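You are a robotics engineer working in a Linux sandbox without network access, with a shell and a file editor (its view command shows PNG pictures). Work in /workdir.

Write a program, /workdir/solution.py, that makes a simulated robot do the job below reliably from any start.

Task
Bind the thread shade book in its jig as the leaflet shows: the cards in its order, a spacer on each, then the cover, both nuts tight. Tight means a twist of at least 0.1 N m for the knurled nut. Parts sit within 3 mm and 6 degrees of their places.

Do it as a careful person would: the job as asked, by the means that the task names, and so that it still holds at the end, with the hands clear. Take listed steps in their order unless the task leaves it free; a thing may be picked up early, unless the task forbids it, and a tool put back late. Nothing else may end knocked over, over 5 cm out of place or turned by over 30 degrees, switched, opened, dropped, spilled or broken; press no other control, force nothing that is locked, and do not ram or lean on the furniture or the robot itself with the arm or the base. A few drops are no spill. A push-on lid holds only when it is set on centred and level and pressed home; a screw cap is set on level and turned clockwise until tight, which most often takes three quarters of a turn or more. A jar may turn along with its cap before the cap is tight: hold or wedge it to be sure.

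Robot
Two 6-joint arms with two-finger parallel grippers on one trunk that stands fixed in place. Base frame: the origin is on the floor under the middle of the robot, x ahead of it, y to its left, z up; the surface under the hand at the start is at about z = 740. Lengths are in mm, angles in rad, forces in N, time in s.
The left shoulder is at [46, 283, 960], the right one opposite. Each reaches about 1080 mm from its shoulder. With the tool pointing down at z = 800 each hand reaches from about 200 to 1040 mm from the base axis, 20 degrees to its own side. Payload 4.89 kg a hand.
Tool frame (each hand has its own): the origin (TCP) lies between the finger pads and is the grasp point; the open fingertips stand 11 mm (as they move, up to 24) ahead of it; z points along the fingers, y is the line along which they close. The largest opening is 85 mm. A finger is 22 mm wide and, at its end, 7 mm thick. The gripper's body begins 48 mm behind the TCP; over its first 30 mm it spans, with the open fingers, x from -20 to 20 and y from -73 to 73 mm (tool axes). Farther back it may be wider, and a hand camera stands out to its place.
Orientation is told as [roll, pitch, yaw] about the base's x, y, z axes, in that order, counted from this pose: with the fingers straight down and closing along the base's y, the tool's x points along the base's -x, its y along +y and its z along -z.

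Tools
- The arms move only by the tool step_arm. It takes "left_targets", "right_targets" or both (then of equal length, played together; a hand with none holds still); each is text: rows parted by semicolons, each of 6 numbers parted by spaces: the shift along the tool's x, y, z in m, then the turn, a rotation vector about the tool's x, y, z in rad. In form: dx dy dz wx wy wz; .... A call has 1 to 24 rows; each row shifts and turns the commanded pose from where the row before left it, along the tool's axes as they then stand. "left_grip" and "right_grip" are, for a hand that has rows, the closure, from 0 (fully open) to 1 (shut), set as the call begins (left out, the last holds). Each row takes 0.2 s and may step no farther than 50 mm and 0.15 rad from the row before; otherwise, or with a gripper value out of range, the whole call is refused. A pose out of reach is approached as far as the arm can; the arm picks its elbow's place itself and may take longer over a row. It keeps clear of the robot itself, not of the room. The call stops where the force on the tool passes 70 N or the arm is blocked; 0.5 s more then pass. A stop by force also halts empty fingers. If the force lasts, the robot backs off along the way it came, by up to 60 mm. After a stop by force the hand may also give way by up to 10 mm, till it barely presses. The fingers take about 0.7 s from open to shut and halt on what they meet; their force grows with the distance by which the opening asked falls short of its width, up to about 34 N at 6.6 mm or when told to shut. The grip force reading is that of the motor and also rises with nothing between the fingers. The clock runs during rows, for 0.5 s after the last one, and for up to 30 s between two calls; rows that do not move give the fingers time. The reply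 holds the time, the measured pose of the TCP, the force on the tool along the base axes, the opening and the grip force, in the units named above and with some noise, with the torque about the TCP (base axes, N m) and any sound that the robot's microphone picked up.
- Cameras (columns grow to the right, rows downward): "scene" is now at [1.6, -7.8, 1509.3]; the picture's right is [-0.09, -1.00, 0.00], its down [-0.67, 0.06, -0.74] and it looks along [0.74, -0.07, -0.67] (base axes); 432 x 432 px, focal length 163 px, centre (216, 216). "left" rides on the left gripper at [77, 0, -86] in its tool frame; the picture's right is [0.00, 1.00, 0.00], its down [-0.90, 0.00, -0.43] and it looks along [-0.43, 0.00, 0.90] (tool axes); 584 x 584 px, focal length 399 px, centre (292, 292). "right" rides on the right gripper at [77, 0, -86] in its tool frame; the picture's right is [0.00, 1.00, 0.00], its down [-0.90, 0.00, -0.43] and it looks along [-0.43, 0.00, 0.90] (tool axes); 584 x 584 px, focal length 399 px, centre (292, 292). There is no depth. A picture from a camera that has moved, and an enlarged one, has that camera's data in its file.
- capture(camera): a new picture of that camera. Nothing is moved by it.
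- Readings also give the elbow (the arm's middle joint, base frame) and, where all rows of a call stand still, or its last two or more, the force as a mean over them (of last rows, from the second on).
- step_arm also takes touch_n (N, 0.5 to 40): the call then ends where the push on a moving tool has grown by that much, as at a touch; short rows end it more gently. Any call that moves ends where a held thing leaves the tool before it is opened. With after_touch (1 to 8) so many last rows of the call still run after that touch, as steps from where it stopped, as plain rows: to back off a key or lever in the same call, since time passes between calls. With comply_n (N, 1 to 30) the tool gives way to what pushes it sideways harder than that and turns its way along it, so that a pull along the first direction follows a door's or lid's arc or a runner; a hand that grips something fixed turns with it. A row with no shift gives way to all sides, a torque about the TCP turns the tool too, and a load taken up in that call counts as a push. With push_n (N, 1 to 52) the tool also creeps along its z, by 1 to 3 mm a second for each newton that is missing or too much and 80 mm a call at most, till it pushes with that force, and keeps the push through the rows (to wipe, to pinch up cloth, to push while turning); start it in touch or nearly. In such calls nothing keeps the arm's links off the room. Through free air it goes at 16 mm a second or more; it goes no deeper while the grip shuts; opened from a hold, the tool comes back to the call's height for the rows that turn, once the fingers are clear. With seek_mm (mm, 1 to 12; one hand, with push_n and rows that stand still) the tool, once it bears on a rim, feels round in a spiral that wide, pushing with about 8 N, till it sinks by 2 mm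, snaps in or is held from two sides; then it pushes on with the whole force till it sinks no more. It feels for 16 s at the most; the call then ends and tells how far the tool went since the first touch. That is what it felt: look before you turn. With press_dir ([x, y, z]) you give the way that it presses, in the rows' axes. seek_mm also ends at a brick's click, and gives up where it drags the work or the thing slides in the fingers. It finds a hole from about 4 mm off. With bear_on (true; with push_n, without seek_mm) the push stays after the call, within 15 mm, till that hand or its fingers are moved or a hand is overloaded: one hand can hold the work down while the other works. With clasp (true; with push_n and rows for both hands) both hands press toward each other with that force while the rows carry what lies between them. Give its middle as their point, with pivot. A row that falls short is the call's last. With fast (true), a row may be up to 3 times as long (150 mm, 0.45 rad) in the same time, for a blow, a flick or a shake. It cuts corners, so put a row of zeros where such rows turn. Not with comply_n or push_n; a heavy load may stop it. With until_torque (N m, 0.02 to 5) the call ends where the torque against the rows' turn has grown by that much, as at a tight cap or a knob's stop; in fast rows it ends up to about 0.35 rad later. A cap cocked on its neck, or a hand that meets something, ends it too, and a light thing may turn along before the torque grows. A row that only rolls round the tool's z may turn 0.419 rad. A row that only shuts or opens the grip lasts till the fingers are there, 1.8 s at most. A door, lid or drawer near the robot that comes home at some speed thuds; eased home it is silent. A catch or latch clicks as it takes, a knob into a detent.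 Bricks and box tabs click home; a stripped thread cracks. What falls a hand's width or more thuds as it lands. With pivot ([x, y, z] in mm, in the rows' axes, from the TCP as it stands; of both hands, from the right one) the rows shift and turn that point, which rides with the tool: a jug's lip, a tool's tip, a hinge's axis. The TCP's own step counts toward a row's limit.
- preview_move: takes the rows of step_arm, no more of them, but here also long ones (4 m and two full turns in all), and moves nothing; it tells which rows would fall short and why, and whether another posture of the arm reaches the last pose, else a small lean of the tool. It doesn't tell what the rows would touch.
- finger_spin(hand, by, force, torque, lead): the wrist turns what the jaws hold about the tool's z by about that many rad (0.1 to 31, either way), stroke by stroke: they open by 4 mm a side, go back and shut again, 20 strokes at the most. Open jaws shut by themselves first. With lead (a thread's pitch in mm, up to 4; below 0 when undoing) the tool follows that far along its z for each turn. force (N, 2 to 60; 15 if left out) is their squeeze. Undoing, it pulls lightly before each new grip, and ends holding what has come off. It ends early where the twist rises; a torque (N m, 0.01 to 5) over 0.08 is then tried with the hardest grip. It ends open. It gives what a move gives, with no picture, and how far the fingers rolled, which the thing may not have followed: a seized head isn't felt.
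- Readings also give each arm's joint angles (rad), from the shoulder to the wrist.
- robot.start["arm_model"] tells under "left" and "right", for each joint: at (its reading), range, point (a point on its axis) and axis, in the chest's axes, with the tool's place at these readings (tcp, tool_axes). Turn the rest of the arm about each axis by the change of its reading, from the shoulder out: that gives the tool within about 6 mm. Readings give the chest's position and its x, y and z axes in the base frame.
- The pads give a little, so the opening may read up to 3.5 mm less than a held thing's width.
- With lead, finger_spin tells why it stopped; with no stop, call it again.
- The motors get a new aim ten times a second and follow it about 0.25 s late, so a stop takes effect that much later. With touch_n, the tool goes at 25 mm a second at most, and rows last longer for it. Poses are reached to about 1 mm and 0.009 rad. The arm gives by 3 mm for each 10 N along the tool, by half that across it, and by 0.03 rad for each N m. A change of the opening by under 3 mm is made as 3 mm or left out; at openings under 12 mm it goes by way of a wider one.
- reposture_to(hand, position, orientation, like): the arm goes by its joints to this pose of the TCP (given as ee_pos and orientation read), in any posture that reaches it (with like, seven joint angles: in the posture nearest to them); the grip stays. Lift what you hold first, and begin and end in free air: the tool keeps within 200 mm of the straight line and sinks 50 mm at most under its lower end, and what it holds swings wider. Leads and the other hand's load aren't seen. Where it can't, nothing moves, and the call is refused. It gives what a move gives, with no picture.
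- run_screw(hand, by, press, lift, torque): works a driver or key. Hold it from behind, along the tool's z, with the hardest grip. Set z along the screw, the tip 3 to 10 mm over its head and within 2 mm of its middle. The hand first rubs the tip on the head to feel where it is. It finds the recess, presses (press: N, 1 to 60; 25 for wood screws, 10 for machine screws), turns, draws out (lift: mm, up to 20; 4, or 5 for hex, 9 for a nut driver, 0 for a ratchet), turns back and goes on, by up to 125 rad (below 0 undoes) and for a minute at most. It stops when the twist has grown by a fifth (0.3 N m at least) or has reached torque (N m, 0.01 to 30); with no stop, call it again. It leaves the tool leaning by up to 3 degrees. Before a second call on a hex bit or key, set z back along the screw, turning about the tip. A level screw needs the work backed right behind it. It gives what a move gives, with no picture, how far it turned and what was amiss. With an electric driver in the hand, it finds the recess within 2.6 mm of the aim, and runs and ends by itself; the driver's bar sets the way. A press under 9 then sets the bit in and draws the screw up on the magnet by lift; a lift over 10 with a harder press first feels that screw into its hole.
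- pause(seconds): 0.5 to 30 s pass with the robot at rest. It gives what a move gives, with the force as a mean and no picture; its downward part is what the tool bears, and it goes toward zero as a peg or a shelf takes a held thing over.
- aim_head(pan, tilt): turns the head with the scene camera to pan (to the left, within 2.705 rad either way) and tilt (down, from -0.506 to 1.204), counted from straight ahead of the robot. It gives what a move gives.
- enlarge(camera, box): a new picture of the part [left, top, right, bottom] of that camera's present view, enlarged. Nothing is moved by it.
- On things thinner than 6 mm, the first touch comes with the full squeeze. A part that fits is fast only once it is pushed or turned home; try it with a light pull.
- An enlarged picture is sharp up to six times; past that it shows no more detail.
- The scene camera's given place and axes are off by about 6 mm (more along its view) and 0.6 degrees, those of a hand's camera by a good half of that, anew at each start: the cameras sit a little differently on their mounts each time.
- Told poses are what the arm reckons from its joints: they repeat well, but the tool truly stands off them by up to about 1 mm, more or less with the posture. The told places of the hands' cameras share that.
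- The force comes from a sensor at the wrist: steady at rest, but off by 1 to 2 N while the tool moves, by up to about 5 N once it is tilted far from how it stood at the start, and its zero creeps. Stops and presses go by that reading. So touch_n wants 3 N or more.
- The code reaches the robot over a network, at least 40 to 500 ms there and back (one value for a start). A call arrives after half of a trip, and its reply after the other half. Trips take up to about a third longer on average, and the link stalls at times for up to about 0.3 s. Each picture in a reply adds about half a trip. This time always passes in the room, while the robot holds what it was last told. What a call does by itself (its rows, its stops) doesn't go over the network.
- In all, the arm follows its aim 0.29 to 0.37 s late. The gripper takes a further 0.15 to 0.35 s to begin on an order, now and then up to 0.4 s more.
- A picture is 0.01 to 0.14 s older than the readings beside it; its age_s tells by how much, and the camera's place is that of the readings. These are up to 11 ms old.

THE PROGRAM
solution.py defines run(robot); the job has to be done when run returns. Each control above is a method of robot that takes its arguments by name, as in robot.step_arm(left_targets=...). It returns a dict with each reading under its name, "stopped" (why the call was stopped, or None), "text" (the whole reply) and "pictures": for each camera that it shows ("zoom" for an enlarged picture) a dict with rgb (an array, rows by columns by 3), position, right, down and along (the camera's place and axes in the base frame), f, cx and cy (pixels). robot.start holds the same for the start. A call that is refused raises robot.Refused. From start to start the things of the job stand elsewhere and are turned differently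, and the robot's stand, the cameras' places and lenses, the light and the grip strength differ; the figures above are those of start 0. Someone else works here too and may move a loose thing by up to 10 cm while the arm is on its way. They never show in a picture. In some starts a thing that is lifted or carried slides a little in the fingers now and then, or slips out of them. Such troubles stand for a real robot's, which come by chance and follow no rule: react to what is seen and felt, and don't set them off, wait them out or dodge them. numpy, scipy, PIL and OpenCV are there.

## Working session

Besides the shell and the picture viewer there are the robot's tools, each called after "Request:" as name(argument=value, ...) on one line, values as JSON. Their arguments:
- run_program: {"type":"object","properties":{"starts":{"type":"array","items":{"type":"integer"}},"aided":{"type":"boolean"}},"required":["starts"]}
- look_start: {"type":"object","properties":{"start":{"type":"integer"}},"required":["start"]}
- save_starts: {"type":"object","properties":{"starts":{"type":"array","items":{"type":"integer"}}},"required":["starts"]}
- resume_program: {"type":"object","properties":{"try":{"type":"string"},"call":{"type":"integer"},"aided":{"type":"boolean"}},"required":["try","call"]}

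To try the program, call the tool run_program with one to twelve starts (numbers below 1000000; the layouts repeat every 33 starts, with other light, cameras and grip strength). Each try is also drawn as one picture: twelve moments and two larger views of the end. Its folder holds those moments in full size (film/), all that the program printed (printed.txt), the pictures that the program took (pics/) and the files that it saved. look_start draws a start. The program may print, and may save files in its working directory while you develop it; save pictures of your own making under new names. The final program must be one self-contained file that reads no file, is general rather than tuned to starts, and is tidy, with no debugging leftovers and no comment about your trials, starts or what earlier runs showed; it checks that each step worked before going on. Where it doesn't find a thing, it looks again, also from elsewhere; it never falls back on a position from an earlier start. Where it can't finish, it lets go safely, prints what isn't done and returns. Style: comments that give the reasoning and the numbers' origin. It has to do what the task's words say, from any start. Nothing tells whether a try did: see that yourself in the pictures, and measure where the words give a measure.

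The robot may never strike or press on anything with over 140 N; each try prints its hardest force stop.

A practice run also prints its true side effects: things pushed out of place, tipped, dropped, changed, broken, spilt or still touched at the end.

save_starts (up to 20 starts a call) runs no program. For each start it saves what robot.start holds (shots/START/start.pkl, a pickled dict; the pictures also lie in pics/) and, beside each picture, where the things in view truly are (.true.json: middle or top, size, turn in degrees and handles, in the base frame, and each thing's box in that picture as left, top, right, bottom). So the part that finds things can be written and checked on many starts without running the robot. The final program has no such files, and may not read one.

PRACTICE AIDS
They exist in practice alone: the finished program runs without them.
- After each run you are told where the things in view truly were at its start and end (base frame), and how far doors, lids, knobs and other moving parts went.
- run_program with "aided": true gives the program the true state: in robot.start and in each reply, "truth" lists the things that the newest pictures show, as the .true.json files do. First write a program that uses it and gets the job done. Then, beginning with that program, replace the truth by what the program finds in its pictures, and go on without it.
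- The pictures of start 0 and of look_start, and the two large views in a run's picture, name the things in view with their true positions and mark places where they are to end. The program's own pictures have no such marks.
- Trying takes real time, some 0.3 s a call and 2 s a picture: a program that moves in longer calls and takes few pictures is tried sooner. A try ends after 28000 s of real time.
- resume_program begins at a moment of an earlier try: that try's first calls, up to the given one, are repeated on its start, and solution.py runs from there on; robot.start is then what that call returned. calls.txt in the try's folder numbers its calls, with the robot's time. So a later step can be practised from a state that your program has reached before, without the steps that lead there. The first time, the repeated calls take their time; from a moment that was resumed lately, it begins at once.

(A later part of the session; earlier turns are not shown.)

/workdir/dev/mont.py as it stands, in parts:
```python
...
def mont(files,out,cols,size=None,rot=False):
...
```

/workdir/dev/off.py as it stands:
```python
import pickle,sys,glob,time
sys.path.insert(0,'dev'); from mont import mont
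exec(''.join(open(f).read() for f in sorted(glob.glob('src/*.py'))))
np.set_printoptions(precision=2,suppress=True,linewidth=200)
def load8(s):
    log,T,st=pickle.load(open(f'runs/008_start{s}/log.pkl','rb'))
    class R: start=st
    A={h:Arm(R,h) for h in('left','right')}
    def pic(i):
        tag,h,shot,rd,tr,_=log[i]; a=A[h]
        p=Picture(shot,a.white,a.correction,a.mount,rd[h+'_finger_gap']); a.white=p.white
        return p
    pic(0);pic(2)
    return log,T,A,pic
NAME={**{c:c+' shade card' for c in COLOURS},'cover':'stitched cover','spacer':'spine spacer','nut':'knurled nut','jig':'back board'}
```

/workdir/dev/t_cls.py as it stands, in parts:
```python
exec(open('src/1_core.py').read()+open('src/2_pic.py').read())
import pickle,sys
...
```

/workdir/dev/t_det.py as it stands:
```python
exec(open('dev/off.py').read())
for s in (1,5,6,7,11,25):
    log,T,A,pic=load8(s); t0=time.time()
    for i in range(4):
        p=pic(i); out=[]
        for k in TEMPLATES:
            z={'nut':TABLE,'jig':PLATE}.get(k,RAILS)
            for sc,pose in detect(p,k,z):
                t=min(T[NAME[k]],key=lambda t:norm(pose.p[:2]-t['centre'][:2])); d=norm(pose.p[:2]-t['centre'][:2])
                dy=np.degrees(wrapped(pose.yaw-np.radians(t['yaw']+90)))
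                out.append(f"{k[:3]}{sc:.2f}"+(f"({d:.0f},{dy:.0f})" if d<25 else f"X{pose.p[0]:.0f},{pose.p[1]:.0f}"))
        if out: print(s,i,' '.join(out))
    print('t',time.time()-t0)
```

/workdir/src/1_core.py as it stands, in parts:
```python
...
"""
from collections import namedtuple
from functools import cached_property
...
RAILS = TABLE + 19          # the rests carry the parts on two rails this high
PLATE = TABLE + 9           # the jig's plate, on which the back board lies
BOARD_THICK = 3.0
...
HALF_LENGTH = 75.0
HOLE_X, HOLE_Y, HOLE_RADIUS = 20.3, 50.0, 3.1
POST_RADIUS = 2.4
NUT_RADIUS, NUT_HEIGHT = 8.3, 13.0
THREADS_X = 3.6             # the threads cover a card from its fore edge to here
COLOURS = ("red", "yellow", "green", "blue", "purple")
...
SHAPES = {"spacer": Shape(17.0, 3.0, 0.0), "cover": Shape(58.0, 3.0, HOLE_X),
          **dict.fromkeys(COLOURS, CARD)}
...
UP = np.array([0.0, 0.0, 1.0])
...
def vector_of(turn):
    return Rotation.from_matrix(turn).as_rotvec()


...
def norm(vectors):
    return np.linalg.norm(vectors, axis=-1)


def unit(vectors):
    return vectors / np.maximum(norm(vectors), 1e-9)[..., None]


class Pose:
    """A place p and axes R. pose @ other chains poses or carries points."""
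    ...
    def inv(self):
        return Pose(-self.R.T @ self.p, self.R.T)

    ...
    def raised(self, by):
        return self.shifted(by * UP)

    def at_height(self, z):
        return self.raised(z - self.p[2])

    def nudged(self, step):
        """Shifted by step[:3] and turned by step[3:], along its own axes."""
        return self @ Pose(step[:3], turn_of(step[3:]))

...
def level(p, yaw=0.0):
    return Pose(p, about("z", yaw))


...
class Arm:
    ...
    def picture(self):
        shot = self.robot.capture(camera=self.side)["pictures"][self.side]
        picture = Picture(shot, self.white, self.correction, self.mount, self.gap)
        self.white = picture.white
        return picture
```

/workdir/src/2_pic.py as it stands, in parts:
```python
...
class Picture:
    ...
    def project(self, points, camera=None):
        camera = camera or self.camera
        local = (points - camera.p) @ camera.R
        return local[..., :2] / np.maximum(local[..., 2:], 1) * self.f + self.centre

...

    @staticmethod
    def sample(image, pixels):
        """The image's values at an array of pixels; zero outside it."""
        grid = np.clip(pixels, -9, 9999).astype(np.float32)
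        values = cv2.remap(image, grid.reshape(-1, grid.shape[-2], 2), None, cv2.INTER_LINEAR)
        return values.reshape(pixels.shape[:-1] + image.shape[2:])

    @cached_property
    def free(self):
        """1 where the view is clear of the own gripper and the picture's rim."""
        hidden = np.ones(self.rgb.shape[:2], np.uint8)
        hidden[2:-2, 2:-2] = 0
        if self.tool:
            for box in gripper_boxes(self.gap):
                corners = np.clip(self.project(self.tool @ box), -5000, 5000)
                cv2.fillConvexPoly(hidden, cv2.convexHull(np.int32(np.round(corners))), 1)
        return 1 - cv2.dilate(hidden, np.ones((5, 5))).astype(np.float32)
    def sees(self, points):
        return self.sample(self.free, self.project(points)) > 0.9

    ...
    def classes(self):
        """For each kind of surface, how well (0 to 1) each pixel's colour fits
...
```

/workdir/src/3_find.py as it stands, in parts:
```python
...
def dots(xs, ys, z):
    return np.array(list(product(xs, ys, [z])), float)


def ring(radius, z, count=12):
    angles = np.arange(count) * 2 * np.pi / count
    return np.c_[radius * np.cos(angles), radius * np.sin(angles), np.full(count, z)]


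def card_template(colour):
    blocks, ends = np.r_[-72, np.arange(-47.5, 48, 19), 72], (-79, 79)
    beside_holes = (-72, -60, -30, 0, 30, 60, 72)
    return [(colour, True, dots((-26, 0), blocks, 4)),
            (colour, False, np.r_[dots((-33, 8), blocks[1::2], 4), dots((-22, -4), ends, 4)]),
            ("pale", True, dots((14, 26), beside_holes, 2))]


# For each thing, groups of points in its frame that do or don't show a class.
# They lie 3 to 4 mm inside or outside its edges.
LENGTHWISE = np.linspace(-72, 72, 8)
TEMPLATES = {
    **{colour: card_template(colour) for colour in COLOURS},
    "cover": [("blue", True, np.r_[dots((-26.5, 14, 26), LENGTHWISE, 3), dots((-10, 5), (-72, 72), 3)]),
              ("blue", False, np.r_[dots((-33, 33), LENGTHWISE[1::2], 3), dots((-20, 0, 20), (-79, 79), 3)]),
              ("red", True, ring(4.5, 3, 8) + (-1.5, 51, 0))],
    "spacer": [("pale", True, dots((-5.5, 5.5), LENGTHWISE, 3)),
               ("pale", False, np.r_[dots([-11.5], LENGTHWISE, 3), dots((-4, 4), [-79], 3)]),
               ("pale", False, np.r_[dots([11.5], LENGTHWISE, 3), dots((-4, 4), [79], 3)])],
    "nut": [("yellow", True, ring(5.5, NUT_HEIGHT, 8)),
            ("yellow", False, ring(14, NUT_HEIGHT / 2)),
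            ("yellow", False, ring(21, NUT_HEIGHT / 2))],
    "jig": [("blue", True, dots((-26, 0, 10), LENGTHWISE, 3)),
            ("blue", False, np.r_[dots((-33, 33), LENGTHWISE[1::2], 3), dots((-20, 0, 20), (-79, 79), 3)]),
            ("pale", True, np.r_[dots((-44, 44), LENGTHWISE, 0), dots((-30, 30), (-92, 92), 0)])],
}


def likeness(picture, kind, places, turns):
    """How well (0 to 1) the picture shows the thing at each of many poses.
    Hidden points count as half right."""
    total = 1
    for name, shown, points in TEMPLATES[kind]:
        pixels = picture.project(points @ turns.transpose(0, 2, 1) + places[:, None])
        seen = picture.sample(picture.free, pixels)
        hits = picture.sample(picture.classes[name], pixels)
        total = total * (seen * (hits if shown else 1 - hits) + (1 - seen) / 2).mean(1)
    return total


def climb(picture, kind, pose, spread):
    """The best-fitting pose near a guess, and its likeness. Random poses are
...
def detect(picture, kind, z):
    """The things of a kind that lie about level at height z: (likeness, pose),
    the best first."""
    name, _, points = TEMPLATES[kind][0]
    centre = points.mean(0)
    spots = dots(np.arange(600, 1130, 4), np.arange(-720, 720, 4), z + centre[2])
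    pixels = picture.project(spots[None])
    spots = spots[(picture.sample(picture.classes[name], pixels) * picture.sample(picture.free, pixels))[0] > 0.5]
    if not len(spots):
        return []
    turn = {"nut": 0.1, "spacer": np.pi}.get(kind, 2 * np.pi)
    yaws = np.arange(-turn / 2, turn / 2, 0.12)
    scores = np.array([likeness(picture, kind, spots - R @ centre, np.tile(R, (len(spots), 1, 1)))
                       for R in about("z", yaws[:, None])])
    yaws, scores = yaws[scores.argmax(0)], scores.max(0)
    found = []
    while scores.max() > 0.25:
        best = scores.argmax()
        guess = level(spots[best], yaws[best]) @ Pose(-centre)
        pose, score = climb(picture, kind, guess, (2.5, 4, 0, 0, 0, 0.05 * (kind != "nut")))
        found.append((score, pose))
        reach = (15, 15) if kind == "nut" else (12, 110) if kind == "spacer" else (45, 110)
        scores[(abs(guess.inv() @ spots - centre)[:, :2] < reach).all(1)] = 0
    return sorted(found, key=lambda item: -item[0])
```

```bash
cd /workdir; python3 - <<'E'
s=open('src/2_pic.py').read()
old=s[s.index('        grid = np.clip(pixels, -9'):s.index('    @cached_property\n    def free')]
new='''        count = pixels.size // 2
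        grid = np.zeros((count // 256 + 1, 256, 2), np.float32)     # remap wants short rows
        grid.reshape(-1, 2)[:count] = np.clip(pixels, -9, 9999).reshape(-1, 2)
        values = cv2.remap(image, grid, None, cv2.INTER_LINEAR).reshape(-1, *image.shape[2:])
        return values[:count].reshape(pixels.shape[:-1] + image.shape[2:])

'''
s=s.replace(old,new); open('src/2_pic.py','w').write(s)
s=open('src/3_find.py').read()
s=s.replace("picture.project(spots[None])","picture.project(spots)").replace("spots = spots[(picture.sample(picture.classes[name], pixels) * picture.sample(picture.free, pixels))[0] > 0.5]","spots = spots[picture.sample(picture.classes[name] * picture.free, pixels) > 0.5]")
open('src/3_find.py','w').write(s)
E
python3 dev/t_det.py | cut -c1-420
```

```text
1 0 yel0.49(1,3) cov0.38(2,28) spa0.36X646,380 spa0.31X931,375 spa0.30X746,314 spa0.29X882,381 spa0.28X944,379 spa0.27X771,309 nut0.45X896,371 nut0.44X917,377
1 1 yel1.00(1,-0) blu1.00(1,-0) blu0.43X840,61 cov1.00(1,-0) cov0.30X861,31 spa0.65X820,62 spa0.62X901,61 spa0.49X844,127 spa0.35X646,209 spa0.35X759,317 spa0.35X837,244 spa0.34X833,224 spa0.33X764,301 spa0.31X943,368 spa0.30X771,278 spa0.29X784,273 spa0.29X964,276 spa0.29X755,331 spa0.28X977,263 spa0.27X945,348 spa0.27X766,328 spa0.27X939,389 spa0.27X855,111 spa0.27X792,238 spa0.27X628,243 nut1.00(1,-119) nut0.88(2,
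1 2 spa1.00(2,0) spa0.99(2,0) spa0.93(1,0) spa0.72(2,-0) spa0.52X731,-455 spa0.37X765,-472 spa0.37X648,-356 spa0.33X896,-357 spa0.32X717,-456 spa0.32X818,-357 spa0.32X919,-331 spa0.31X969,-243 spa0.31X876,-256 spa0.31X755,-439 spa0.30(24,35) spa0.30X804,-431 spa0.30X1063,-236 spa0.30(18,30) spa0.27X600,-254 spa0.26(15,-30)
1 3 red1.00(2,-0) gre1.00(1,0) blu0.56X841,-0 pur1.00(2,0) cov0.35X861,28 spa0.79(20,0) spa0.76X900,-0 spa0.75X821,-0 spa0.74X869,-375 spa0.67X768,-374 spa0.66(20,-1) spa0.50X877,-66 spa0.49X719,-375 spa0.36X872,-224 spa0.36X871,-208 spa0.36X1064,-143 spa0.34X649,-147 spa0.33X875,-253 spa0.33X860,-51 spa0.32(25,-22) spa0.32X1060,-195 spa0.32X1049,-189 spa0.31(10,33) spa0.31X1043,-137 spa0.31X977,-207 spa0.31X883,-344
t 4.87034010887146
5 0 yel0.68(4,1) blu0.50(6,1) cov0.65(5,2) spa0.33X961,420 spa0.33X964,404 spa0.32X967,374 spa0.31X975,383 spa0.30X771,375 spa0.30X604,471 spa0.28X980,318 spa0.27X784,387 nut1.00(5,9) nut0.47X920,411 nut0.42X943,416
5 1 yel1.00(3,0) blu1.00(4,1) blu0.51(17,179) blu0.43X1119,142 blu0.37X1131,26 cov1.00(4,1) cov0.29X816,45 spa0.73X777,79 spa0.65X856,111 spa0.50X819,176 spa0.39X984,293 spa0.36X738,283 spa0.36X818,161 spa0.36X961,420 spa0.35X855,308 spa0.34X777,392 spa0.33X952,407 spa0.33X972,357 spa0.32X1091,111 spa0.32X1097,140 spa0.31X1094,183 spa0.31X988,324 spa0.30X608,79 spa0.30X797,327 spa0.30X798,255 spa0.29X792,290 spa0.29X
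5 2 spa0.80(3,1) spa0.78(24,1) spa0.75(1,1) spa0.72(3,2) spa0.60(3,1) spa0.38X824,-625 spa0.34(13,-50) spa0.33X731,-350 spa0.33X788,-319 spa0.32X702,-347 spa0.30(20,-13) spa0.29X733,-652 spa0.28X600,-452 spa0.26X975,-624 spa0.26X736,-281
5 3 red1.00(2,0) gre0.95(2,-0) blu0.52X1116,-28 blu0.37X789,21 blu0.29X1048,-107 pur1.00(2,-0) cov0.35X814,17 spa1.00(3,1) spa1.00(1,1) spa1.00(2,1) spa0.99(1,1) spa0.58X740,-154 spa0.47X795,-19 spa0.44X724,-367 spa0.44X1050,-64 spa0.41X769,49 spa0.41X850,32 spa0.41X868,-23 spa0.38X801,-180 spa0.37X974,-81 spa0.34X811,-49 spa0.33X789,-120 spa0.32X985,-124 spa0.32X1068,58 spa0.31X1081,-120 spa0.31X893,-160 spa0.30X792
t 5.656404733657837
6 0 yel0.53(6,-1) blu0.53(4,-0) cov0.65(6,0) spa0.35X957,384 spa0.30X768,377 spa0.30X774,397 spa0.30X951,373 spa0.30X600,472 spa0.28X776,335 spa0.28X764,316 spa0.27X764,398 nut0.45X917,383 nut0.43X940,382
6 1 yel1.00(6,-1) blu1.00(5,-0) blu0.63X834,88 blu0.26X1116,10 cov1.00(6,-0) cov0.29X811,41 spa0.72X772,79 spa0.65X851,103 spa0.50X808,172 spa0.38X943,394 spa0.37X933,244 spa0.36X828,325 spa0.34X756,331 spa0.34X953,283 spa0.34X603,82 spa0.33X812,158 spa0.33X714,322 spa0.32X763,281 spa0.30X956,338 spa0.30X601,274 spa0.30X844,269 spa0.29X1099,120 spa0.29X944,311 spa0.28X767,344 spa0.28X760,392 spa0.28X761,267 spa0.28X7
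6 2 spa0.90(6,-0) spa0.90(6,-0) spa0.80(6,0) spa0.58(5,0) spa0.56(10,-0) spa0.38X923,-625 spa0.36X802,-625 spa0.35(19,-49) spa0.32(20,-27) spa0.32(21,-43) spa0.31(13,-35) spa0.31X643,-617 spa0.31X717,-362 spa0.30X816,-345 spa0.27X607,-451 spa0.27X1101,-256 spa0.26X1117,-628
6 3 red1.00(6,-0) gre0.89(5,-1) blu0.37X797,22 blu0.27X1135,-81 blu0.26X1107,-178 pur1.00(8,-0) cov0.39X821,17 spa1.00(5,-0) spa1.00(6,-0) spa1.00(6,-0) spa0.88(6,-1) spa0.44X722,-117 spa0.44X803,-16 spa0.43X860,9 spa0.40X1092,-140 spa0.40X774,-42 spa0.40X817,-0 spa0.34X814,-171 spa0.34X777,-130 spa0.34X786,-47 spa0.33X776,-91 spa0.32X780,70 spa0.32X802,-271 spa0.32X980,-67 spa0.32X786,-121 spa0.31X787,-73 spa0.31X77
t 5.117512941360474
7 0 spa0.29X603,469 spa0.27X739,704 nut1.00(5,-104) nut0.84(4,-35) nut0.79(4,-35)
7 1 yel1.00(4,-0) blu1.00(3,-0) blu0.41X1117,144 blu0.29X791,41 cov1.00(5,0) spa0.48X797,76 spa0.39X855,51 spa0.37X748,106 spa0.36X929,239 spa0.35X1084,185 spa0.35X746,184 spa0.34X773,9 spa0.33X809,112 spa0.33X936,205 spa0.33X940,132 spa0.31X745,205 spa0.31X602,84 spa0.30X735,164 spa0.30X944,104 spa0.30X1108,85 spa0.29X943,215 spa0.29X603,285 spa0.29X928,230 spa0.28X1095,205 spa0.27X740,96 spa0.26X1124,33 nut1.00(3,-
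7 2 red0.44(8,-1) gre0.42(7,-3) pur0.44(8,-1) spa1.00(9,-1) spa1.00(10,-1) spa1.00(10,-0) spa1.00(9,-0) spa0.99(6,-0) spa0.42X1015,-300 spa0.40X821,-296 spa0.40X1005,-296 spa0.33X920,-284 spa0.31X769,-253 spa0.28X920,-264 spa0.28X832,-279 spa0.27X864,-431 spa0.26X819,-271 nut0.51X1126,-524 nut0.48X1129,-544 nut0.47X1130,-506
7 3 red1.00(7,-0) gre0.98(5,-0) blu0.65(24,-0) blu0.28X1112,-74 pur0.86(8,-0) spa0.76X770,-10 spa0.75X848,-52 spa0.64X963,-375 spa0.52X920,-397 spa0.51X1102,-101 spa0.50X784,-120 spa0.49X805,56 spa0.45X772,-171 spa0.40X1091,11 spa0.40X866,-403 spa0.36X1012,-224 spa0.35X1035,-220 spa0.34X820,-157 spa0.34X1025,-238 spa0.34X824,-287 spa0.33X811,42 spa0.32X599,-16 spa0.32X600,-278 spa0.32X817,-225 spa0.32X813,-243 spa0.3
t 4.506738662719727
11 0 yel0.92(8,0) blu0.80(8,0) cov0.77(7,1) spa0.38X857,370 spa0.37X960,459 spa0.37X1112,316 spa0.34X852,345 spa0.31X1004,416 spa0.31X799,318 spa0.31X983,413 spa0.30X972,399 spa0.30X793,401 spa0.29X880,356 spa0.29X797,433 spa0.29X601,501 spa0.27X990,321 spa0.26X787,418 nut1.00(9,151) nut1.00(9,95) nut0.47X938,444 nut0.40X962,446 jig0.26X754,358
11 1 yel0.96(7,0) gre0.30X810,36 blu1.00(9,0) blu0.68X1107,211 blu0.65X838,191 blu0.37X1127,57 blu0.28X877,313 blu0.27X1100,9 cov1.00(7,0) spa0.75X775,172 spa0.72X854,211 spa0.50X790,102 spa0.45X831,280 spa0.44X827,46 spa0.43X817,295 spa0.40X857,371 spa0.39X987,361 spa0.35X802,304 spa0.35X605,77 spa0.35X924,36 spa0.34X1069,121 spa0.34X807,367 spa0.33X816,266 spa0.32X1016,30 spa0.32X812,319 spa0.32X980,448 spa0.32X798
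11 2 spa0.66X798,-286 spa0.65X847,-284 spa0.56X947,-307 spa0.56X897,-284 spa0.29X829,-529
11 3 red1.00(6,1) gre0.88(5,1) blu0.58X1122,-9 pur0.98(6,0) spa1.00(1,0) spa1.00(2,0) spa1.00(3,1) spa1.00(1,0) spa0.71(21,0) spa0.48X767,-68 spa0.46X1056,-50 spa0.38X1016,-92 spa0.37X1008,-46 spa0.34X803,66 spa0.32X821,-38 spa0.32X777,-249 spa0.32X832,-49 spa0.32X961,-26 spa0.32X829,-210 spa0.32X814,4 spa0.30X925,-19 spa0.30X903,-47 spa0.29X1025,-261 spa0.29X905,-18 spa0.29X906,-106 spa0.28X964,-206 spa0.28X1048,58 
t 5.85163688659668
25 0 yel0.50(3,-1) blu0.72(4,-0) cov0.66(2,-0) spa0.43X646,420 spa0.34X988,376 spa0.33X843,340 spa0.30X807,413 spa0.29X1003,336 spa0.28X793,396 spa0.28X935,397 spa0.27X977,361 spa0.27X808,392 spa0.26X1079,347 nut1.00(4,-109) nut0.47X953,382 nut0.42X975,377 jig0.25X746,355
25 1 yel1.00(3,0) blu1.00(5,-1) blu0.55X885,137 blu0.48X1116,221 blu0.34X1127,83 cov1.00(3,-1) spa0.75X823,117 spa0.66X902,160 spa0.50X847,226 spa0.50X888,46 spa0.40X964,249 spa0.36X646,214 spa0.36X864,212 spa0.36X780,312 spa0.34X794,370 spa0.34X1082,83 spa0.33X1087,280 spa0.33X991,377 spa0.32X773,279 spa0.32X860,280 spa0.31X982,283 spa0.30X647,117 spa0.30X1099,264 spa0.30X1108,296 spa0.29X984,347 spa0.29X969,288 spa
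25 2 red0.31X598,-631 spa0.85(5,0) spa0.81(7,1) spa0.79(17,1) spa0.68(3,1) spa0.49X723,-351 spa0.41X648,-312 spa0.35(12,14) spa0.34X748,-345 spa0.29X796,-328 spa0.29X724,-692 spa0.28X698,-351 spa0.28X1062,-579
25 3 red1.00(5,0) gre0.89(5,0) blu0.29X1092,23 pur1.00(6,0) cov0.27X864,56 spa1.00(7,0) spa1.00(7,0) spa1.00(7,0) spa0.99(7,0) spa0.48X886,30 spa0.44X882,-3 spa0.44X1083,-6 spa0.42X732,-78 spa0.41X650,-112 spa0.35X787,-10 spa0.34X975,-72 spa0.34X783,-121 spa0.34X786,-94 spa0.34X783,-134 spa0.34X788,-78 spa0.33X772,-101 spa0.33X708,-261 spa0.33X1086,-69 spa0.33X788,-38 spa0.32X989,-98 spa0.32X789,8 spa0.31X780,-262 sp
t 5.95076584815979
```

```bash
cd /workdir; python3 - <<'E'
s=open('src/3_find.py').read()
a=s.index('def card_template'); b=s.index('def likeness')
s=s[:a]+'''def card_template(colour):
    blocks = np.r_[-72, np.arange(-47.5, 48, 19), 72]
    return [(colour, True, dots((-26, 0), blocks, 4)),
            (colour, False, np.r_[dots([-33], blocks[::2], 4), dots((-22, -4), [-79], 4)]),
            (colour, False, np.r_[dots([8], blocks[1::2], 4), dots((-22, -4), [79], 4)]),
            ("pale", True, dots((14, 26), (-72, -60, -30, 0, 30, 60, 72), 2))]


# For each thing, groups of points in its frame that do or don't show a class.
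# They lie 3 to 4 mm inside or outside its edges.
LENGTHWISE = np.linspace(-72, 72, 8)
ROUND_BOARD = np.r_[dots((-33, 33), LENGTHWISE[1::2], 3), dots((-20, 0, 20), (-79, 79), 3)]
TEMPLATES = {
    **{colour: card_template(colour) for colour in COLOURS},
    "cover": [("blue", True, np.r_[dots((-26.5, 14, 26), LENGTHWISE, 3), dots((-10, 5), (-72, 72), 3)]),
              ("blue", False, ROUND_BOARD),
              ("red", True, ring(4.5, 3, 8) + (-1.5, 51, 0))],      # the stitched flower
    "spacer": [("pale", True, dots((-5.5, 5.5), LENGTHWISE, 3)),
               ("pale", False, dots([-11.5], LENGTHWISE, 3)),
               ("pale", False, dots([11.5], LENGTHWISE, 3)),
               ("pale", False, dots((-4, 4), (-79, 79), 3))],
    "nut": [("yellow", True, ring(5.5, NUT_HEIGHT, 8)),
            ("yellow", False, ring(14, NUT_HEIGHT / 2)),
            ("yellow", False, ring(21, NUT_HEIGHT / 2))],
    "jig": [("blue", True, dots((-26, 0, 10), LENGTHWISE, 3)),
            ("blue", False, ROUND_BOARD),
            ("pale", True, np.r_[dots((-44, 44), LENGTHWISE, 0), dots((-30, 30), (-92, 92), 0)])],
}


'''+s[b:]
s=s.replace("while scores.max() > 0.25:","while scores.max() > 0.4:")
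open('src/3_find.py','w').write(s)
E
cat > src/4_fit.py <<'E'
# ---- Measuring things by their edges ----------------------------------------
# A thing's walls are rows of x, y, the outward direction (2), bottom and top.

def wall(start, end, count, bottom, top):
    """A straight wall with the material on its left."""
    start, end = np.array(start, float), np.array(end, float)
    along = unit(end - start)
    points = start + ((np.arange(count) + 0.5) / count)[:, None] * (end - start)
    return np.c_[points, np.tile([along[1], -along[0], bottom, top], (count, 1))]


def round_wall(x, y, radius, count, top):
    """A round wall; with a radius below zero, that of a hole."""
    out = ring(1, 0, count)[:, :2]
    return np.c_[(x, y) + radius * out, out, np.zeros(count), np.full(count, top)]


def part_walls(kind):
    width, thick, hole_x = SHAPES[kind]
    x, y = width / 2, HALF_LENGTH
    bare = THREADS_X + 3 if kind in COLOURS else 1.5 - x    # where the bare ends begin
    walls = [wall((x, 2 - y), (x, y - 2), 24, 0, thick),
             wall((x - 1.5, y), (bare, y), 6, 0, thick), wall((bare, -y), (x - 1.5, -y), 6, 0, thick),
             *(round_wall(hole_x, end, -HOLE_RADIUS, 12, thick) for end in (-HOLE_Y, HOLE_Y))]
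    if kind not in COLOURS:
        return np.vstack(walls + [wall((-x, y - 2), (-x, 2 - y), 24, 0, thick)])
    for middle in np.arange(-66.5, 67, 19):
        walls += [wall((THREADS_X, middle - 6), (THREADS_X, middle + 6), 2, thick, THREADS_TOP),
                  wall((THREADS_FORE, middle + 6), (THREADS_FORE, middle - 6), 2, 0, THREADS_TOP)]
    return np.vstack(walls)


THREADS_TOP, THREADS_FORE = 5.0, -29.0
WALLS = {
    **{kind: part_walls(kind) for kind in SHAPES},
    "nut": round_wall(0, 0, NUT_RADIUS, 24, NUT_HEIGHT),
    "jig": np.vstack([wall(*np.array(line) * side, 0, BOARD_THICK) [:] if False else
                      wall(np.multiply(start, side), np.multiply(end, side), count, 0, BOARD_THICK)
                      for side in (1, -1) for start, end, count in
                      (((29, -56), (29, 56), 20), ((10, 75), (-10, 75), 8))]),
}


def outline(kind, eye):
    """Points on a thing's outline as seen from an eye in its frame, and the
    outline's direction there. A wall that faces the eye ends at its bottom
    edge, any other at its top edge."""
    x, y, out_x, out_y, bottom, top = WALLS[kind].T
    facing = (eye[0] - x) * out_x + (eye[1] - y) * out_y > 0
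    points, along = np.c_[x, y, np.where(facing, bottom, top)], np.c_[-out_y, out_x, 0 * x]
    if kind == "jig":
        for foot, side in product(dots([HOLE_X], (-HOLE_Y, HOLE_Y), 0), (1, -1)):
            flank = foot + side * POST_RADIUS * unit(np.cross(UP, eye - foot))
            points = np.r_[points, flank + np.outer(np.linspace(6, 37, 8), UP)]
            along = np.r_[along, np.tile(side * UP, (8, 1))]
    return points, along


def find_edges(picture, points, along, reach):
    """Looks up to reach mm to either side of outline points for the picture's
    edge. Returns its pixels, its normals, and where one was found."""
    pixels = picture.project(points)
    tangent = unit(picture.project(points + 0.1 * along) - pixels)
    normal = tangent[:, ::-1] * (1, -1)
    reach = np.maximum(reach * picture.f / norm(points - picture.camera.p), 1.5)[:, None]
    offsets = np.arange(-reach.max() - 3, reach.max() + 3, 0.5)
    lines = pixels[:, None] + offsets[:, None] * normal[:, None]
    profile = sum(picture.sample(picture.rgb, lines + k * tangent[:, None]) for k in (-1, 0, 1)) / 3
    slope = 2 * norm(gaussian_filter1d(profile, 1.5, axis=1, order=1))      # grey levels a pixel
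    peak = (slope >= np.roll(slope, 1, 1)) & (slope >= np.roll(slope, -1, 1)) & (slope > 2.5)
    merit = (peak * np.sqrt(slope) * np.exp(-(offsets / reach) ** 2) * (abs(offsets) <= reach)
             * (picture.sample(picture.free, lines) > 0.9))
    best, rows = merit.argmax(1).clip(1, len(offsets) - 2), np.arange(len(points))
    before, at, after = (slope[rows, best + k] for k in (-1, 0, 1))
    offset = offsets[best] + 0.25 * (before - after) / np.minimum(before - 2 * at + after, -1e-6)
    return pixels + offset[:, None] * normal, normal, merit[rows, best] > 0


Fit = namedtuple("Fit", "pose share correction")


def fit(pictures, kind, guess, doubt, camera_doubt=None, reach=3.0):
    """Fits a thing's outline to the edges in pictures of one camera.

    doubt is the guess's standard deviation along and about its own axes; with
    camera_doubt the camera's place on its mount is fitted too. share tells how
    much of the visible outline lies within a pixel of an edge.
    """
    doubt = np.r_[doubt, camera_doubt or []]
    steps = np.zeros(len(doubt))        # in units of doubt

    def state(steps):
        change = steps * doubt
        return guess.nudged(change[:6]), Pose().nudged(change[6:]) if camera_doubt else Pose()

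    def misses(steps):
        pose, correction = state(steps)
        return np.concatenate([((picture.project(pose @ points, picture.camera @ correction) - edge)
                                * normal).sum(1) for picture, points, edge, normal in matches])

    def cost(steps):
        miss = misses(steps)
        return np.r_[np.sign(miss) * np.sqrt(np.log1p((miss / soft) ** 2)) * soft / 0.3, steps]

    for reach in np.geomspace(reach, 0.7, 6):
        pose, correction = state(steps)
        matches, visible = [], 0
        for picture in pictures:
            seen = copy(picture)
            seen.camera = picture.camera @ correction
            points, along = outline(kind, pose.inv() @ seen.camera.p)
            edge, normal, found = find_edges(seen, pose @ points, along @ pose.R.T, reach)
            matches.append((picture, points[found], edge[found], normal[found]))
            visible += seen.sees(pose @ points).sum()
        soft = 0.7 * reach      # misses over this many pixels count less and less
        steps = least_squares(cost, steps, max_nfev=8).x
    pose, correction = state(steps)
    return Fit(pose, (abs(misses(steps)) < 1).sum() / max(visible, 20), correction)


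E
sed -i 's/wall(\*np.array(line) \* side, 0, BOARD_THICK) \[:\] if False else//' src/4_fit.py
sed -i 's/^from collections import namedtuple/from collections import namedtuple\nfrom copy import copy/' src/1_core.py
cat >> dev/off.py <<'E'
def calib(log,A,pic,h,J):
    idx=[i for i,l in enumerate(log) if l[0]=='jig' and l[1]==h]
    A[h].correction=Pose(); P=[pic(i) for i in idx]
    return P,idx
def draw(p,kind,pose,k=1.5,corr=Pose()):
    im=cv2.resize(p.rgb[:,:,::-1].astype(np.uint8),None,fx=k,fy=k,interpolation=cv2.INTER_CUBIC)
    cam=p.camera@corr
    pts,_=outline(kind,pose.inv()@cam.p)
    for u in p.project(pose@pts,cam): cv2.circle(im,tuple(np.int32(np.clip((u+.5)*k,-99,9999))),1,(0,255,0) if kind!='green' else (0,0,255),-1)
    return im
E
cat > dev/t_cal.py <<'E'
exec(open('dev/off.py').read())
for s in (1,5,6,7,11,25):
    log,T,A,pic=load8(s); J=level([*T['back board'][0]['centre'][:2],PLATE])
    for h in A:
        t0=time.time()
        P,idx=calib(log,A,pic,h,J)
        # first guess of the camera's error from where each picture shows the jig
        seen=[climb(p,'jig',J,(8,8,5,0,0,.03)) for p in P]
        corners=dots((-29,29),(-75,75),3)
        d=np.r_[10,10,.3,.002,.002,.05,4,4,6,.01,.01,.01]
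        def res(x):
            x=x*d
            return np.r_[np.concatenate([(p.project(J.nudged(x[:6])@corners,p.camera.nudged(x[6:]))-p.project(q@corners)).ravel()/2 for p,(q,_) in zip(P,seen)]),x/d]
        x=least_squares(res,np.zeros(12)).x*d
        A[h].correction=c0=Pose().nudged(x[6:]); P=[pic(i) for i in idx]
        f=fit(P,'jig',J.nudged(x[:6]).at_height(PLATE),(3,3,.3,.002,.002,.03),(4,4,4,.01,.01,.01))
        c=c0@f.correction
        print(s,h[0],np.round([q[1] for q in seen],2),'jig',f.pose.p-J.p,vector_of(f.pose.R)*1e3,'sh %.2f'%f.share,'c0',c0.p,'c',c.p,vector_of(c.R)*1e3,'%.1fs'%(time.time()-t0))
E
python3 dev/t_cal.py
```

```text
1 l [0.95 1.   1.   1.  ] jig [ 0.74 -0.13  0.53] [ 2.49  5.49 -1.  ] sh 0.97 c0 [-1.56  0.68  4.43] c [-0.76 -1.4   3.16] [-2.1   1.79 -0.81] 0.5s
1 r [1. 1. 1. 1.] jig [ 0.59 -0.06  0.21] [0.41 4.86 3.51] sh 0.92 c0 [ 1.1   2.18 -1.85] c [ 0.73  1.12 -2.42] [-1.94 -0.71 -4.19] 0.5s
5 l [0.95 1.   1.   1.  ] jig [ 0.43 -0.68  0.79] [  2.36   4.89 -10.01] sh 0.96 c0 [0.63 0.12 1.55] c [ 2.15 -1.57  0.18] [-2.28  2.88 13.47] 0.5s
5 r [1. 1. 1. 1.] jig [ 0.33 -0.33 -0.07] [-5.07  3.06 12.92] sh 0.93 c0 [0.55 0.73 2.77] c [-1.11 -2.74  4.04] [-7.87  2.18 -4.79] 0.5s
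6 l [1. 1. 1. 1.] jig [ 0.07 -0.31  0.75] [ 2.01  8.34 -3.21] sh 0.96 c0 [-1.11  5.01 -2.11] c [-0.2   3.62 -3.84] [-4.    0.6  -2.52] 0.5s
6 r [1. 1. 1. 1.] jig [ 0.4  -0.01  0.48] [0.15 4.49 5.63] sh 0.93 c0 [-2.31  2.7   4.83] c [-2.88  2.37  4.01] [ 0.89 -4.17 -4.79] 0.5s
7 l [0.95 1.   1.   1.  ] jig [ 0.55 -0.85  1.02] [ 1.07  4.49 -3.1 ] sh 0.97 c0 [-1.92  1.11  2.62] c [-1.09 -1.97  1.34] [-9.73  5.46  1.73] 0.5s
7 r [1. 1. 1. 1.] jig [ 0.27 -1.48  0.86] [-1.04  8.87 -0.02] sh 0.89 c0 [ 3.99 -1.03 -4.16] c [ 3.28 -3.14 -4.87] [ 2.48  2.48 -5.04] 0.5s
11 l [0.95 1.   1.   1.  ] jig [ 1.51 -0.42 -0.01] [ 0.05  6.42 -2.01] sh 0.96 c0 [-0.56 -5.21  0.92] c [ 0.43 -7.48  0.49] [0.67 2.14 2.4 ] 0.5s
11 r [1. 1. 1. 1.] jig [ 0.13  0.01 -0.42] [-4.18  8.19  7.87] sh 0.91 c0 [ 2.12 -0.59 -7.59] c [ 0.61 -2.04 -8.18] [-2.94  2.84  0.13] 0.5s
25 l [0.95 1.   1.   1.  ] jig [0.67 0.25 0.82] [0.08 6.18 0.26] sh 0.96 c0 [-0.84 -0.75  5.62] c [ 0.72 -2.96  4.22] [-0.99  0.48 -1.65] 0.5s
25 r [1. 1. 1. 1.] jig [ 1.03 -0.67  0.1 ] [-1.17  3.55  2.35] sh 0.93 c0 [-2.36  2.33  0.7 ] c [-5.11 -0.04  1.7 ] [-1.58 -0.62  4.64] 0.5s
```

```bash
cd /workdir; cat >> dev/off.py <<'E'
def calib_all(s):
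    log,T,A,pic=load8(s); J=level([*T['back board'][0]['centre'][:2],PLATE]); out={}
    for h in A:
        P,idx=calib(log,A,pic,h,J)
        seen=[climb(p,'jig',J,(8,8,5,0,0,.03)) for p in P]
        corners=dots((-29,29),(-75,75),3)
        d=np.r_[10,10,.3,.002,.002,.05,4,4,6,.01,.01,.01]
        def res(x):
            x=x*d
            return np.r_[np.concatenate([(p.project(J.nudged(x[:6])@corners,p.camera.nudged(x[6:]))-p.project(q@corners)).ravel()/2 for p,(q,_) in zip(P,seen)]),x/d]
        x=least_squares(res,np.zeros(12)).x*d
        A[h].correction=c0=Pose().nudged(x[6:]); P=[pic(i) for i in idx]
        f=fit(P,'jig',J.nudged(x[:6]).at_height(PLATE),(3,3,.3,.002,.002,.03),(4,4,4,.01,.01,.01))
        A[h].correction=c0@f.correction
        out[h]=(f.pose,[pic(i) for i in idx])
    return log,T,A,pic,out
E
cat > dev/t_model.py <<'E'
exec(open('dev/off.py').read())
from scipy.sparse import lil_matrix
data=[]
for s in (1,5,6,7,11,25):
    log,T,A,pic,out=calib_all(s)
    for h,(J,P) in out.items():
        m=[]
        for p in P:
            pts,al=outline('jig',J.inv()@p.camera.p)
            e,n,ok=find_edges(p,J@pts,al@J.R.T,1.0); m.append((p,pts,al,e,n,ok))
        data.append((J,m))
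names='bx by top bot px py pr f'.split()
def res(x):
    bx,by,top,bot,px,py,pr,f=x[:8]; r=[]
    for k,(J,m) in enumerate(data):
        y=x[8+12*k:][:12]; Jk=level(J.p).at_height(PLATE)@level((0,0,0),J.yaw); Jk=Jk.nudged(y[:6])
        for p,pts,al,e,n,ok in m:
            q=pts.copy(); post=abs(al[:,2])>.5; lng=abs(al[:,1])>.5; end=abs(al[:,0])>.5
            q[lng,0]+=np.sign(q[lng,0])*bx; q[end,1]+=np.sign(q[end,1])*by
            q[~post,2]+=np.where(q[~post,2]>1,top,bot)
            c=np.c_[np.full(post.sum(),HOLE_X),np.sign(q[post,1])*HOLE_Y]
            q[post,:2]+=(q[post,:2]-c)/POST_RADIUS*pr+np.c_[np.full(post.sum(),px),np.sign(q[post,1])*py]
            u=(p.project(Jk@q,p.camera.nudged(y[6:]))-p.centre)*(1+f)+p.centre
            r.append((((u-e)*n).sum(1))[ok]/.3)
        r.append(y/np.r_[3,3,.4,.002,.002,.03,4,4,4,.01,.01,.01])
    r.append(x[:8]/np.r_[1,1,1,.3,1,1,1,float(sys.argv[1])])
    return np.concatenate(r)
sol=least_squares(res,np.zeros(8+12*len(data)),loss='soft_l1',x_scale=np.r_[[1]*7,.01,np.tile([1,1,1,.01,.01,.01],2*len(data))],max_nfev=8)
print(dict(zip(names,np.round(sol.x[:8],3).tolist())),'rms',np.median(abs(sol.fun))*.3)
Y=sol.x[8:].reshape(-1,12); print('z',Y[:,2],'\nrx',Y[:,3]*1e3,'\nry',Y[:,4]*1e3,'\nyaw',(Y[:,5]+[d[0].yaw for d in data])*1e3)
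E
python3 dev/t_model.py 0.00001; python3 dev/t_model.py 0.01
```

```text
{'bx': -0.085, 'by': -0.349, 'top': 0.429, 'bot': 1.296, 'px': 0.109, 'py': -0.169, 'pr': -0.024, 'f': -0.0} rms 0.17065764952142695
z [ 0.09 -0.05  0.36 -0.35  0.37  0.15  0.69  0.71 -0.5  -0.82  0.4  -0.15] 
rx [ 1.62  0.68  2.   -4.82  1.41  0.62  0.72  0.02 -0.39 -2.38 -0.63  0.1 ] 
ry [-0.83 -1.18 -0.45 -1.62  1.87 -1.42 -1.81  3.15 -0.57  2.81  0.24 -0.89] 
yaw [ 1.18  1.3  -9.51  9.62 -2.09  4.18 -3.23 -5.19 -1.63  2.52  1.05 -2.45]
{'bx': -0.06, 'by': -0.286, 'top': 0.452, 'bot': 1.314, 'px': 0.126, 'py': -0.127, 'pr': -0.022, 'f': -0.001} rms 0.17114125034156133
z [ 0.09 -0.05  0.36 -0.35  0.37  0.15  0.69  0.71 -0.5  -0.82  0.41 -0.15] 
rx [ 1.62  0.67  2.   -4.82  1.42  0.62  0.73  0.03 -0.39 -2.39 -0.63  0.1 ] 
ry [-0.85 -1.15 -0.46 -1.59  1.86 -1.39 -1.83  3.17 -0.57  2.81  0.24 -0.87] 
yaw [ 1.1   1.33 -9.57  9.64 -2.18  4.2  -3.31 -5.2  -1.68  2.62  0.99 -2.39]
```

```bash
cd /workdir; python3 - <<'E'
s=open('src/4_fit.py').read()
a=s.index('    "jig": np.vstack'); b=s.index('}\n\n\ndef outline')
s=s[:a]+'''    # The board's long sides, and its ends between the jig's corner brackets.
    "jig": np.vstack([wall((29 * s, -56 * s), (29 * s, 56 * s), 20, 1.2, 3.3) for s in (1, -1)]
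                     + [wall((10 * s, 74.8 * s), (-10 * s, 74.8 * s), 8, 1.2, 3.3) for s in (1, -1)]),
'''+s[b:]
open('src/4_fit.py','w').write(s)
s=open('src/1_core.py').read().replace("HOLE_X, HOLE_Y, HOLE_RADIUS = 20.3, 50.0, 3.1","HOLE_X, HOLE_Y, HOLE_RADIUS = 20.5, 50.0, 3.1")
open('src/1_core.py','w').write(s)
E
cat > dev/t_part.py <<'E'
exec(open('dev/off.py').read())
ims=[]; data=[]
for s in (1,5,6,7,11,25):
    log,T,A,pic,out=calib_all(s)
    for i in range(12,len(log),2):
        tag,h=log[i][:2]; kind=[k for k,v in NAME.items() if v==tag[4:]][0]; p=pic(i)
        t=min(T[tag[4:]],key=lambda t:t['centre'][0]); X=level([*t['centre'][:2],RAILS],np.radians(t['yaw']+90))
        g,sc=climb(p,kind,X,(4,4,0,0,0,.05))
        f=fit([p],kind,g,(2,2,2,.02,.02,.03))
        msg=f"{s} {kind:6s} pre sc {sc:.2f} d {(X.inv()@f.pose).p} r {vector_of((X.inv()@f.pose).R)*1e3} sh {f.share:.2f}"
        if sc>.6: data.append((kind,p,f.pose))
        p2=pic(i+1)
        if p2.gap>5 and sc>.6:
            # expected hold: as gripped 60 mm lower
            exp=p2.tool@p.tool.raised(-60).inv()@f.pose
            f2=fit([p2],kind,exp,(1.5,3,3,.08,.03,.02)); d=exp.inv()@f2.pose
            msg+=f" | held d {d.p} r {vector_of(d.R)*1e3} sh {f2.share:.2f}"; data.append((kind,p2,f2.pose))
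            if s in(6,) and i in (12,16,18,20) or s==1 and i in(14,18): ims.append(draw(p2,kind,f2.pose)[100:,250:650])
        print(msg)
mont(ims,'/tmp/m.png',3 if len(ims)>4 else 4)
pickle.dump([(k,dict(rgb=p.rgb.astype(np.uint8),f=p.f,c=p.centre,cam=(p.camera.p,p.camera.R),free=p.free.astype(np.uint8)),(q.p,q.R)) for k,p,q in data],open('/tmp/parts.pkl','wb'))
E
python3 dev/t_part.py | sed 's/  */ /g'
```

```text
1 cover pre sc 1.00 d [-0.08 0.12 0.75] r [1.79 0.13 1. ] sh 0.95
1 blue pre sc 1.00 d [ 1.37 -0.5 -0.7 ] r [10.62 1.75 2.45] sh 0.90 | held d [-2.07 0.96 1.71] r [-60.33 -52.93 12.87] sh 0.62
1 green pre sc 0.65 d [-0.01 -0.25 -0.13] r [-3.46 18.9 4.78] sh 0.89 | held d [0.63 0.76 0.32] r [ 8.49 97.96 1.92] sh 0.80
1 spacer pre sc 0.75 d [ 0.17 -0.67 0.92] r [-13.94 15.27 -3.97] sh 0.90 | held d [-0.63 0.1 -0.51] r [10.37 6.4 -1.49] sh 0.92
1 spacer pre sc 1.00 d [-0.71 -0.77 0.13] r [12.67 -1.61 -5.29] sh 0.88 | held d [-0.28 -0.2 -0.93] r [-30.78 15.89 -5.69] sh 0.73
5 cover pre sc 1.00 d [ 0.45 -0.45 0.93] r [ 1.81 5.15 -3.61] sh 0.96
5 blue pre sc 1.00 d [ 0.38 -0.31 -0.58] r [ 9.82 10.76 -2.07] sh 0.95 | held d [0.06 0.07 0.3 ] r [-6.69 -0.42 -2.36] sh 0.84
5 green pre sc 1.00 d [-0.06 0.53 -0.16] r [-8.36 34.76 -0.91] sh 0.89 | held d [-1.73 1.01 0.71] r [ 8.07 78.39 -3.94] sh 0.73
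5 spacer pre sc 1.00 d [-0.25 -0.39 -1.59] r [-9.34 -8.96 13.57] sh 0.95 | held d [-2.07 0.23 1.23] r [ 1.21 8.07 -5.91] sh 0.90
5 spacer pre sc 1.00 d [-2.49 -0.88 -1.09] r [-10. 7.52 9.83] sh 0.85 | held d [-0.1 0.28 0.34] r [ 5.05 -12.47 1.4 ] sh 0.70
6 cover pre sc 0.12 d [4.48 3.03 0. ] r [ 0. 0. 11.35] sh 0.00
6 blue pre sc 1.00 d [ 0.35 -0.35 0.27] r [ 0.59 11.69 -7.37] sh 0.96 | held d [0.2 0.16 4.29] r [ 32.13 -25.48 12.94] sh 0.43
6 green pre sc 0.83 d [ 0.62 -0.07 0.34] r [ 0.37 22.52 -4.7 ] sh 0.93 | held d [-0.66 0.4 0.35] r [ 1.71 68.37 1.71] sh 0.73
6 spacer pre sc 1.00 d [-0.4 0.2 -0.71] r [-23.22 -14.87 -3.26] sh 0.92 | held d [-0.69 -0.12 0.19] r [32.29 1.61 0.55] sh 0.89
6 spacer pre sc 0.93 d [-1.1 0.13 0.1 ] r [ 6.45 -9.57 1.93] sh 0.86 | held d [-0.56 0.04 -0.14] r [-17.5 -4.92 -1.14] sh 0.73
7 cover pre sc 1.00 d [ 0.55 -0.44 1.28] r [ 2.11 2.93 -4.97] sh 0.98
7 blue pre sc 1.00 d [ 1.14 -0.38 -0.59] r [15.66 12.83 -3.03] sh 0.90 | held d [-1.68 -0.55 0.1 ] r [-11.93 -3.86 -2.07] sh 0.83
7 green pre sc 0.12 d [20.36 10.07 0.47] r [ 4.93 8.13 -3.1 ] sh 0.43
7 spacer pre sc 0.06 d [4.48 3.03 0. ] r [ 0. 0. 11.35] sh 0.00
7 spacer pre sc 0.35 d [19.16 0.2 4.61] r [33.5 10.75 -3.33] sh 0.66
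11 cover pre sc 1.00 d [1.5 0.18 0.26] r [-0.39 1.32 0.3 ] sh 0.95
11 blue pre sc 1.00 d [ 1.56 -0.42 -0.62] r [ 1.07 9.47 -0.14] sh 0.95 | held d [-0.81 -0.45 -0.84] r [4.66 1.07 1.86] sh 0.75
11 green pre sc 0.38 d [ 0.19 0.99 -1.36] r [ -3.08 -22.65 3.93] sh 0.96
11 spacer pre sc 0.36 d [-0.8 0.45 -5.12] r [ 24.74 -25.79 -36.15] sh 0.66
11 spacer pre sc 0.71 d [ 1.08 -1.42 -2.93] r [-11.77 -8.02 0.24] sh 0.84
25 cover pre sc 0.16 d [-0.37 16.98 -0.1 ] r [ -1.27 -7.76 -173.66] sh 0.15
25 blue pre sc 1.00 d [ 0.62 0.81 -0.51] r [11.97 12.77 -7.05] sh 0.91 | held d [ 0.29 0.15 -0.04] r [-10.55 -1.7 0.58] sh 0.78
25 green pre sc 0.06 d [4.99 0.07 2.8 ] r [ 33.1 -9.81 -49.19] sh 0.15
25 spacer pre sc 0.44 d [-0.29 -0.05 -0.77] r [-13.84 0.31 -12.08] sh 0.95
25 spacer pre sc 0.19 d [ 4.63 -6.9 -0.19] r [ -9.18 -9.53 -45.46] sh 0.17
```

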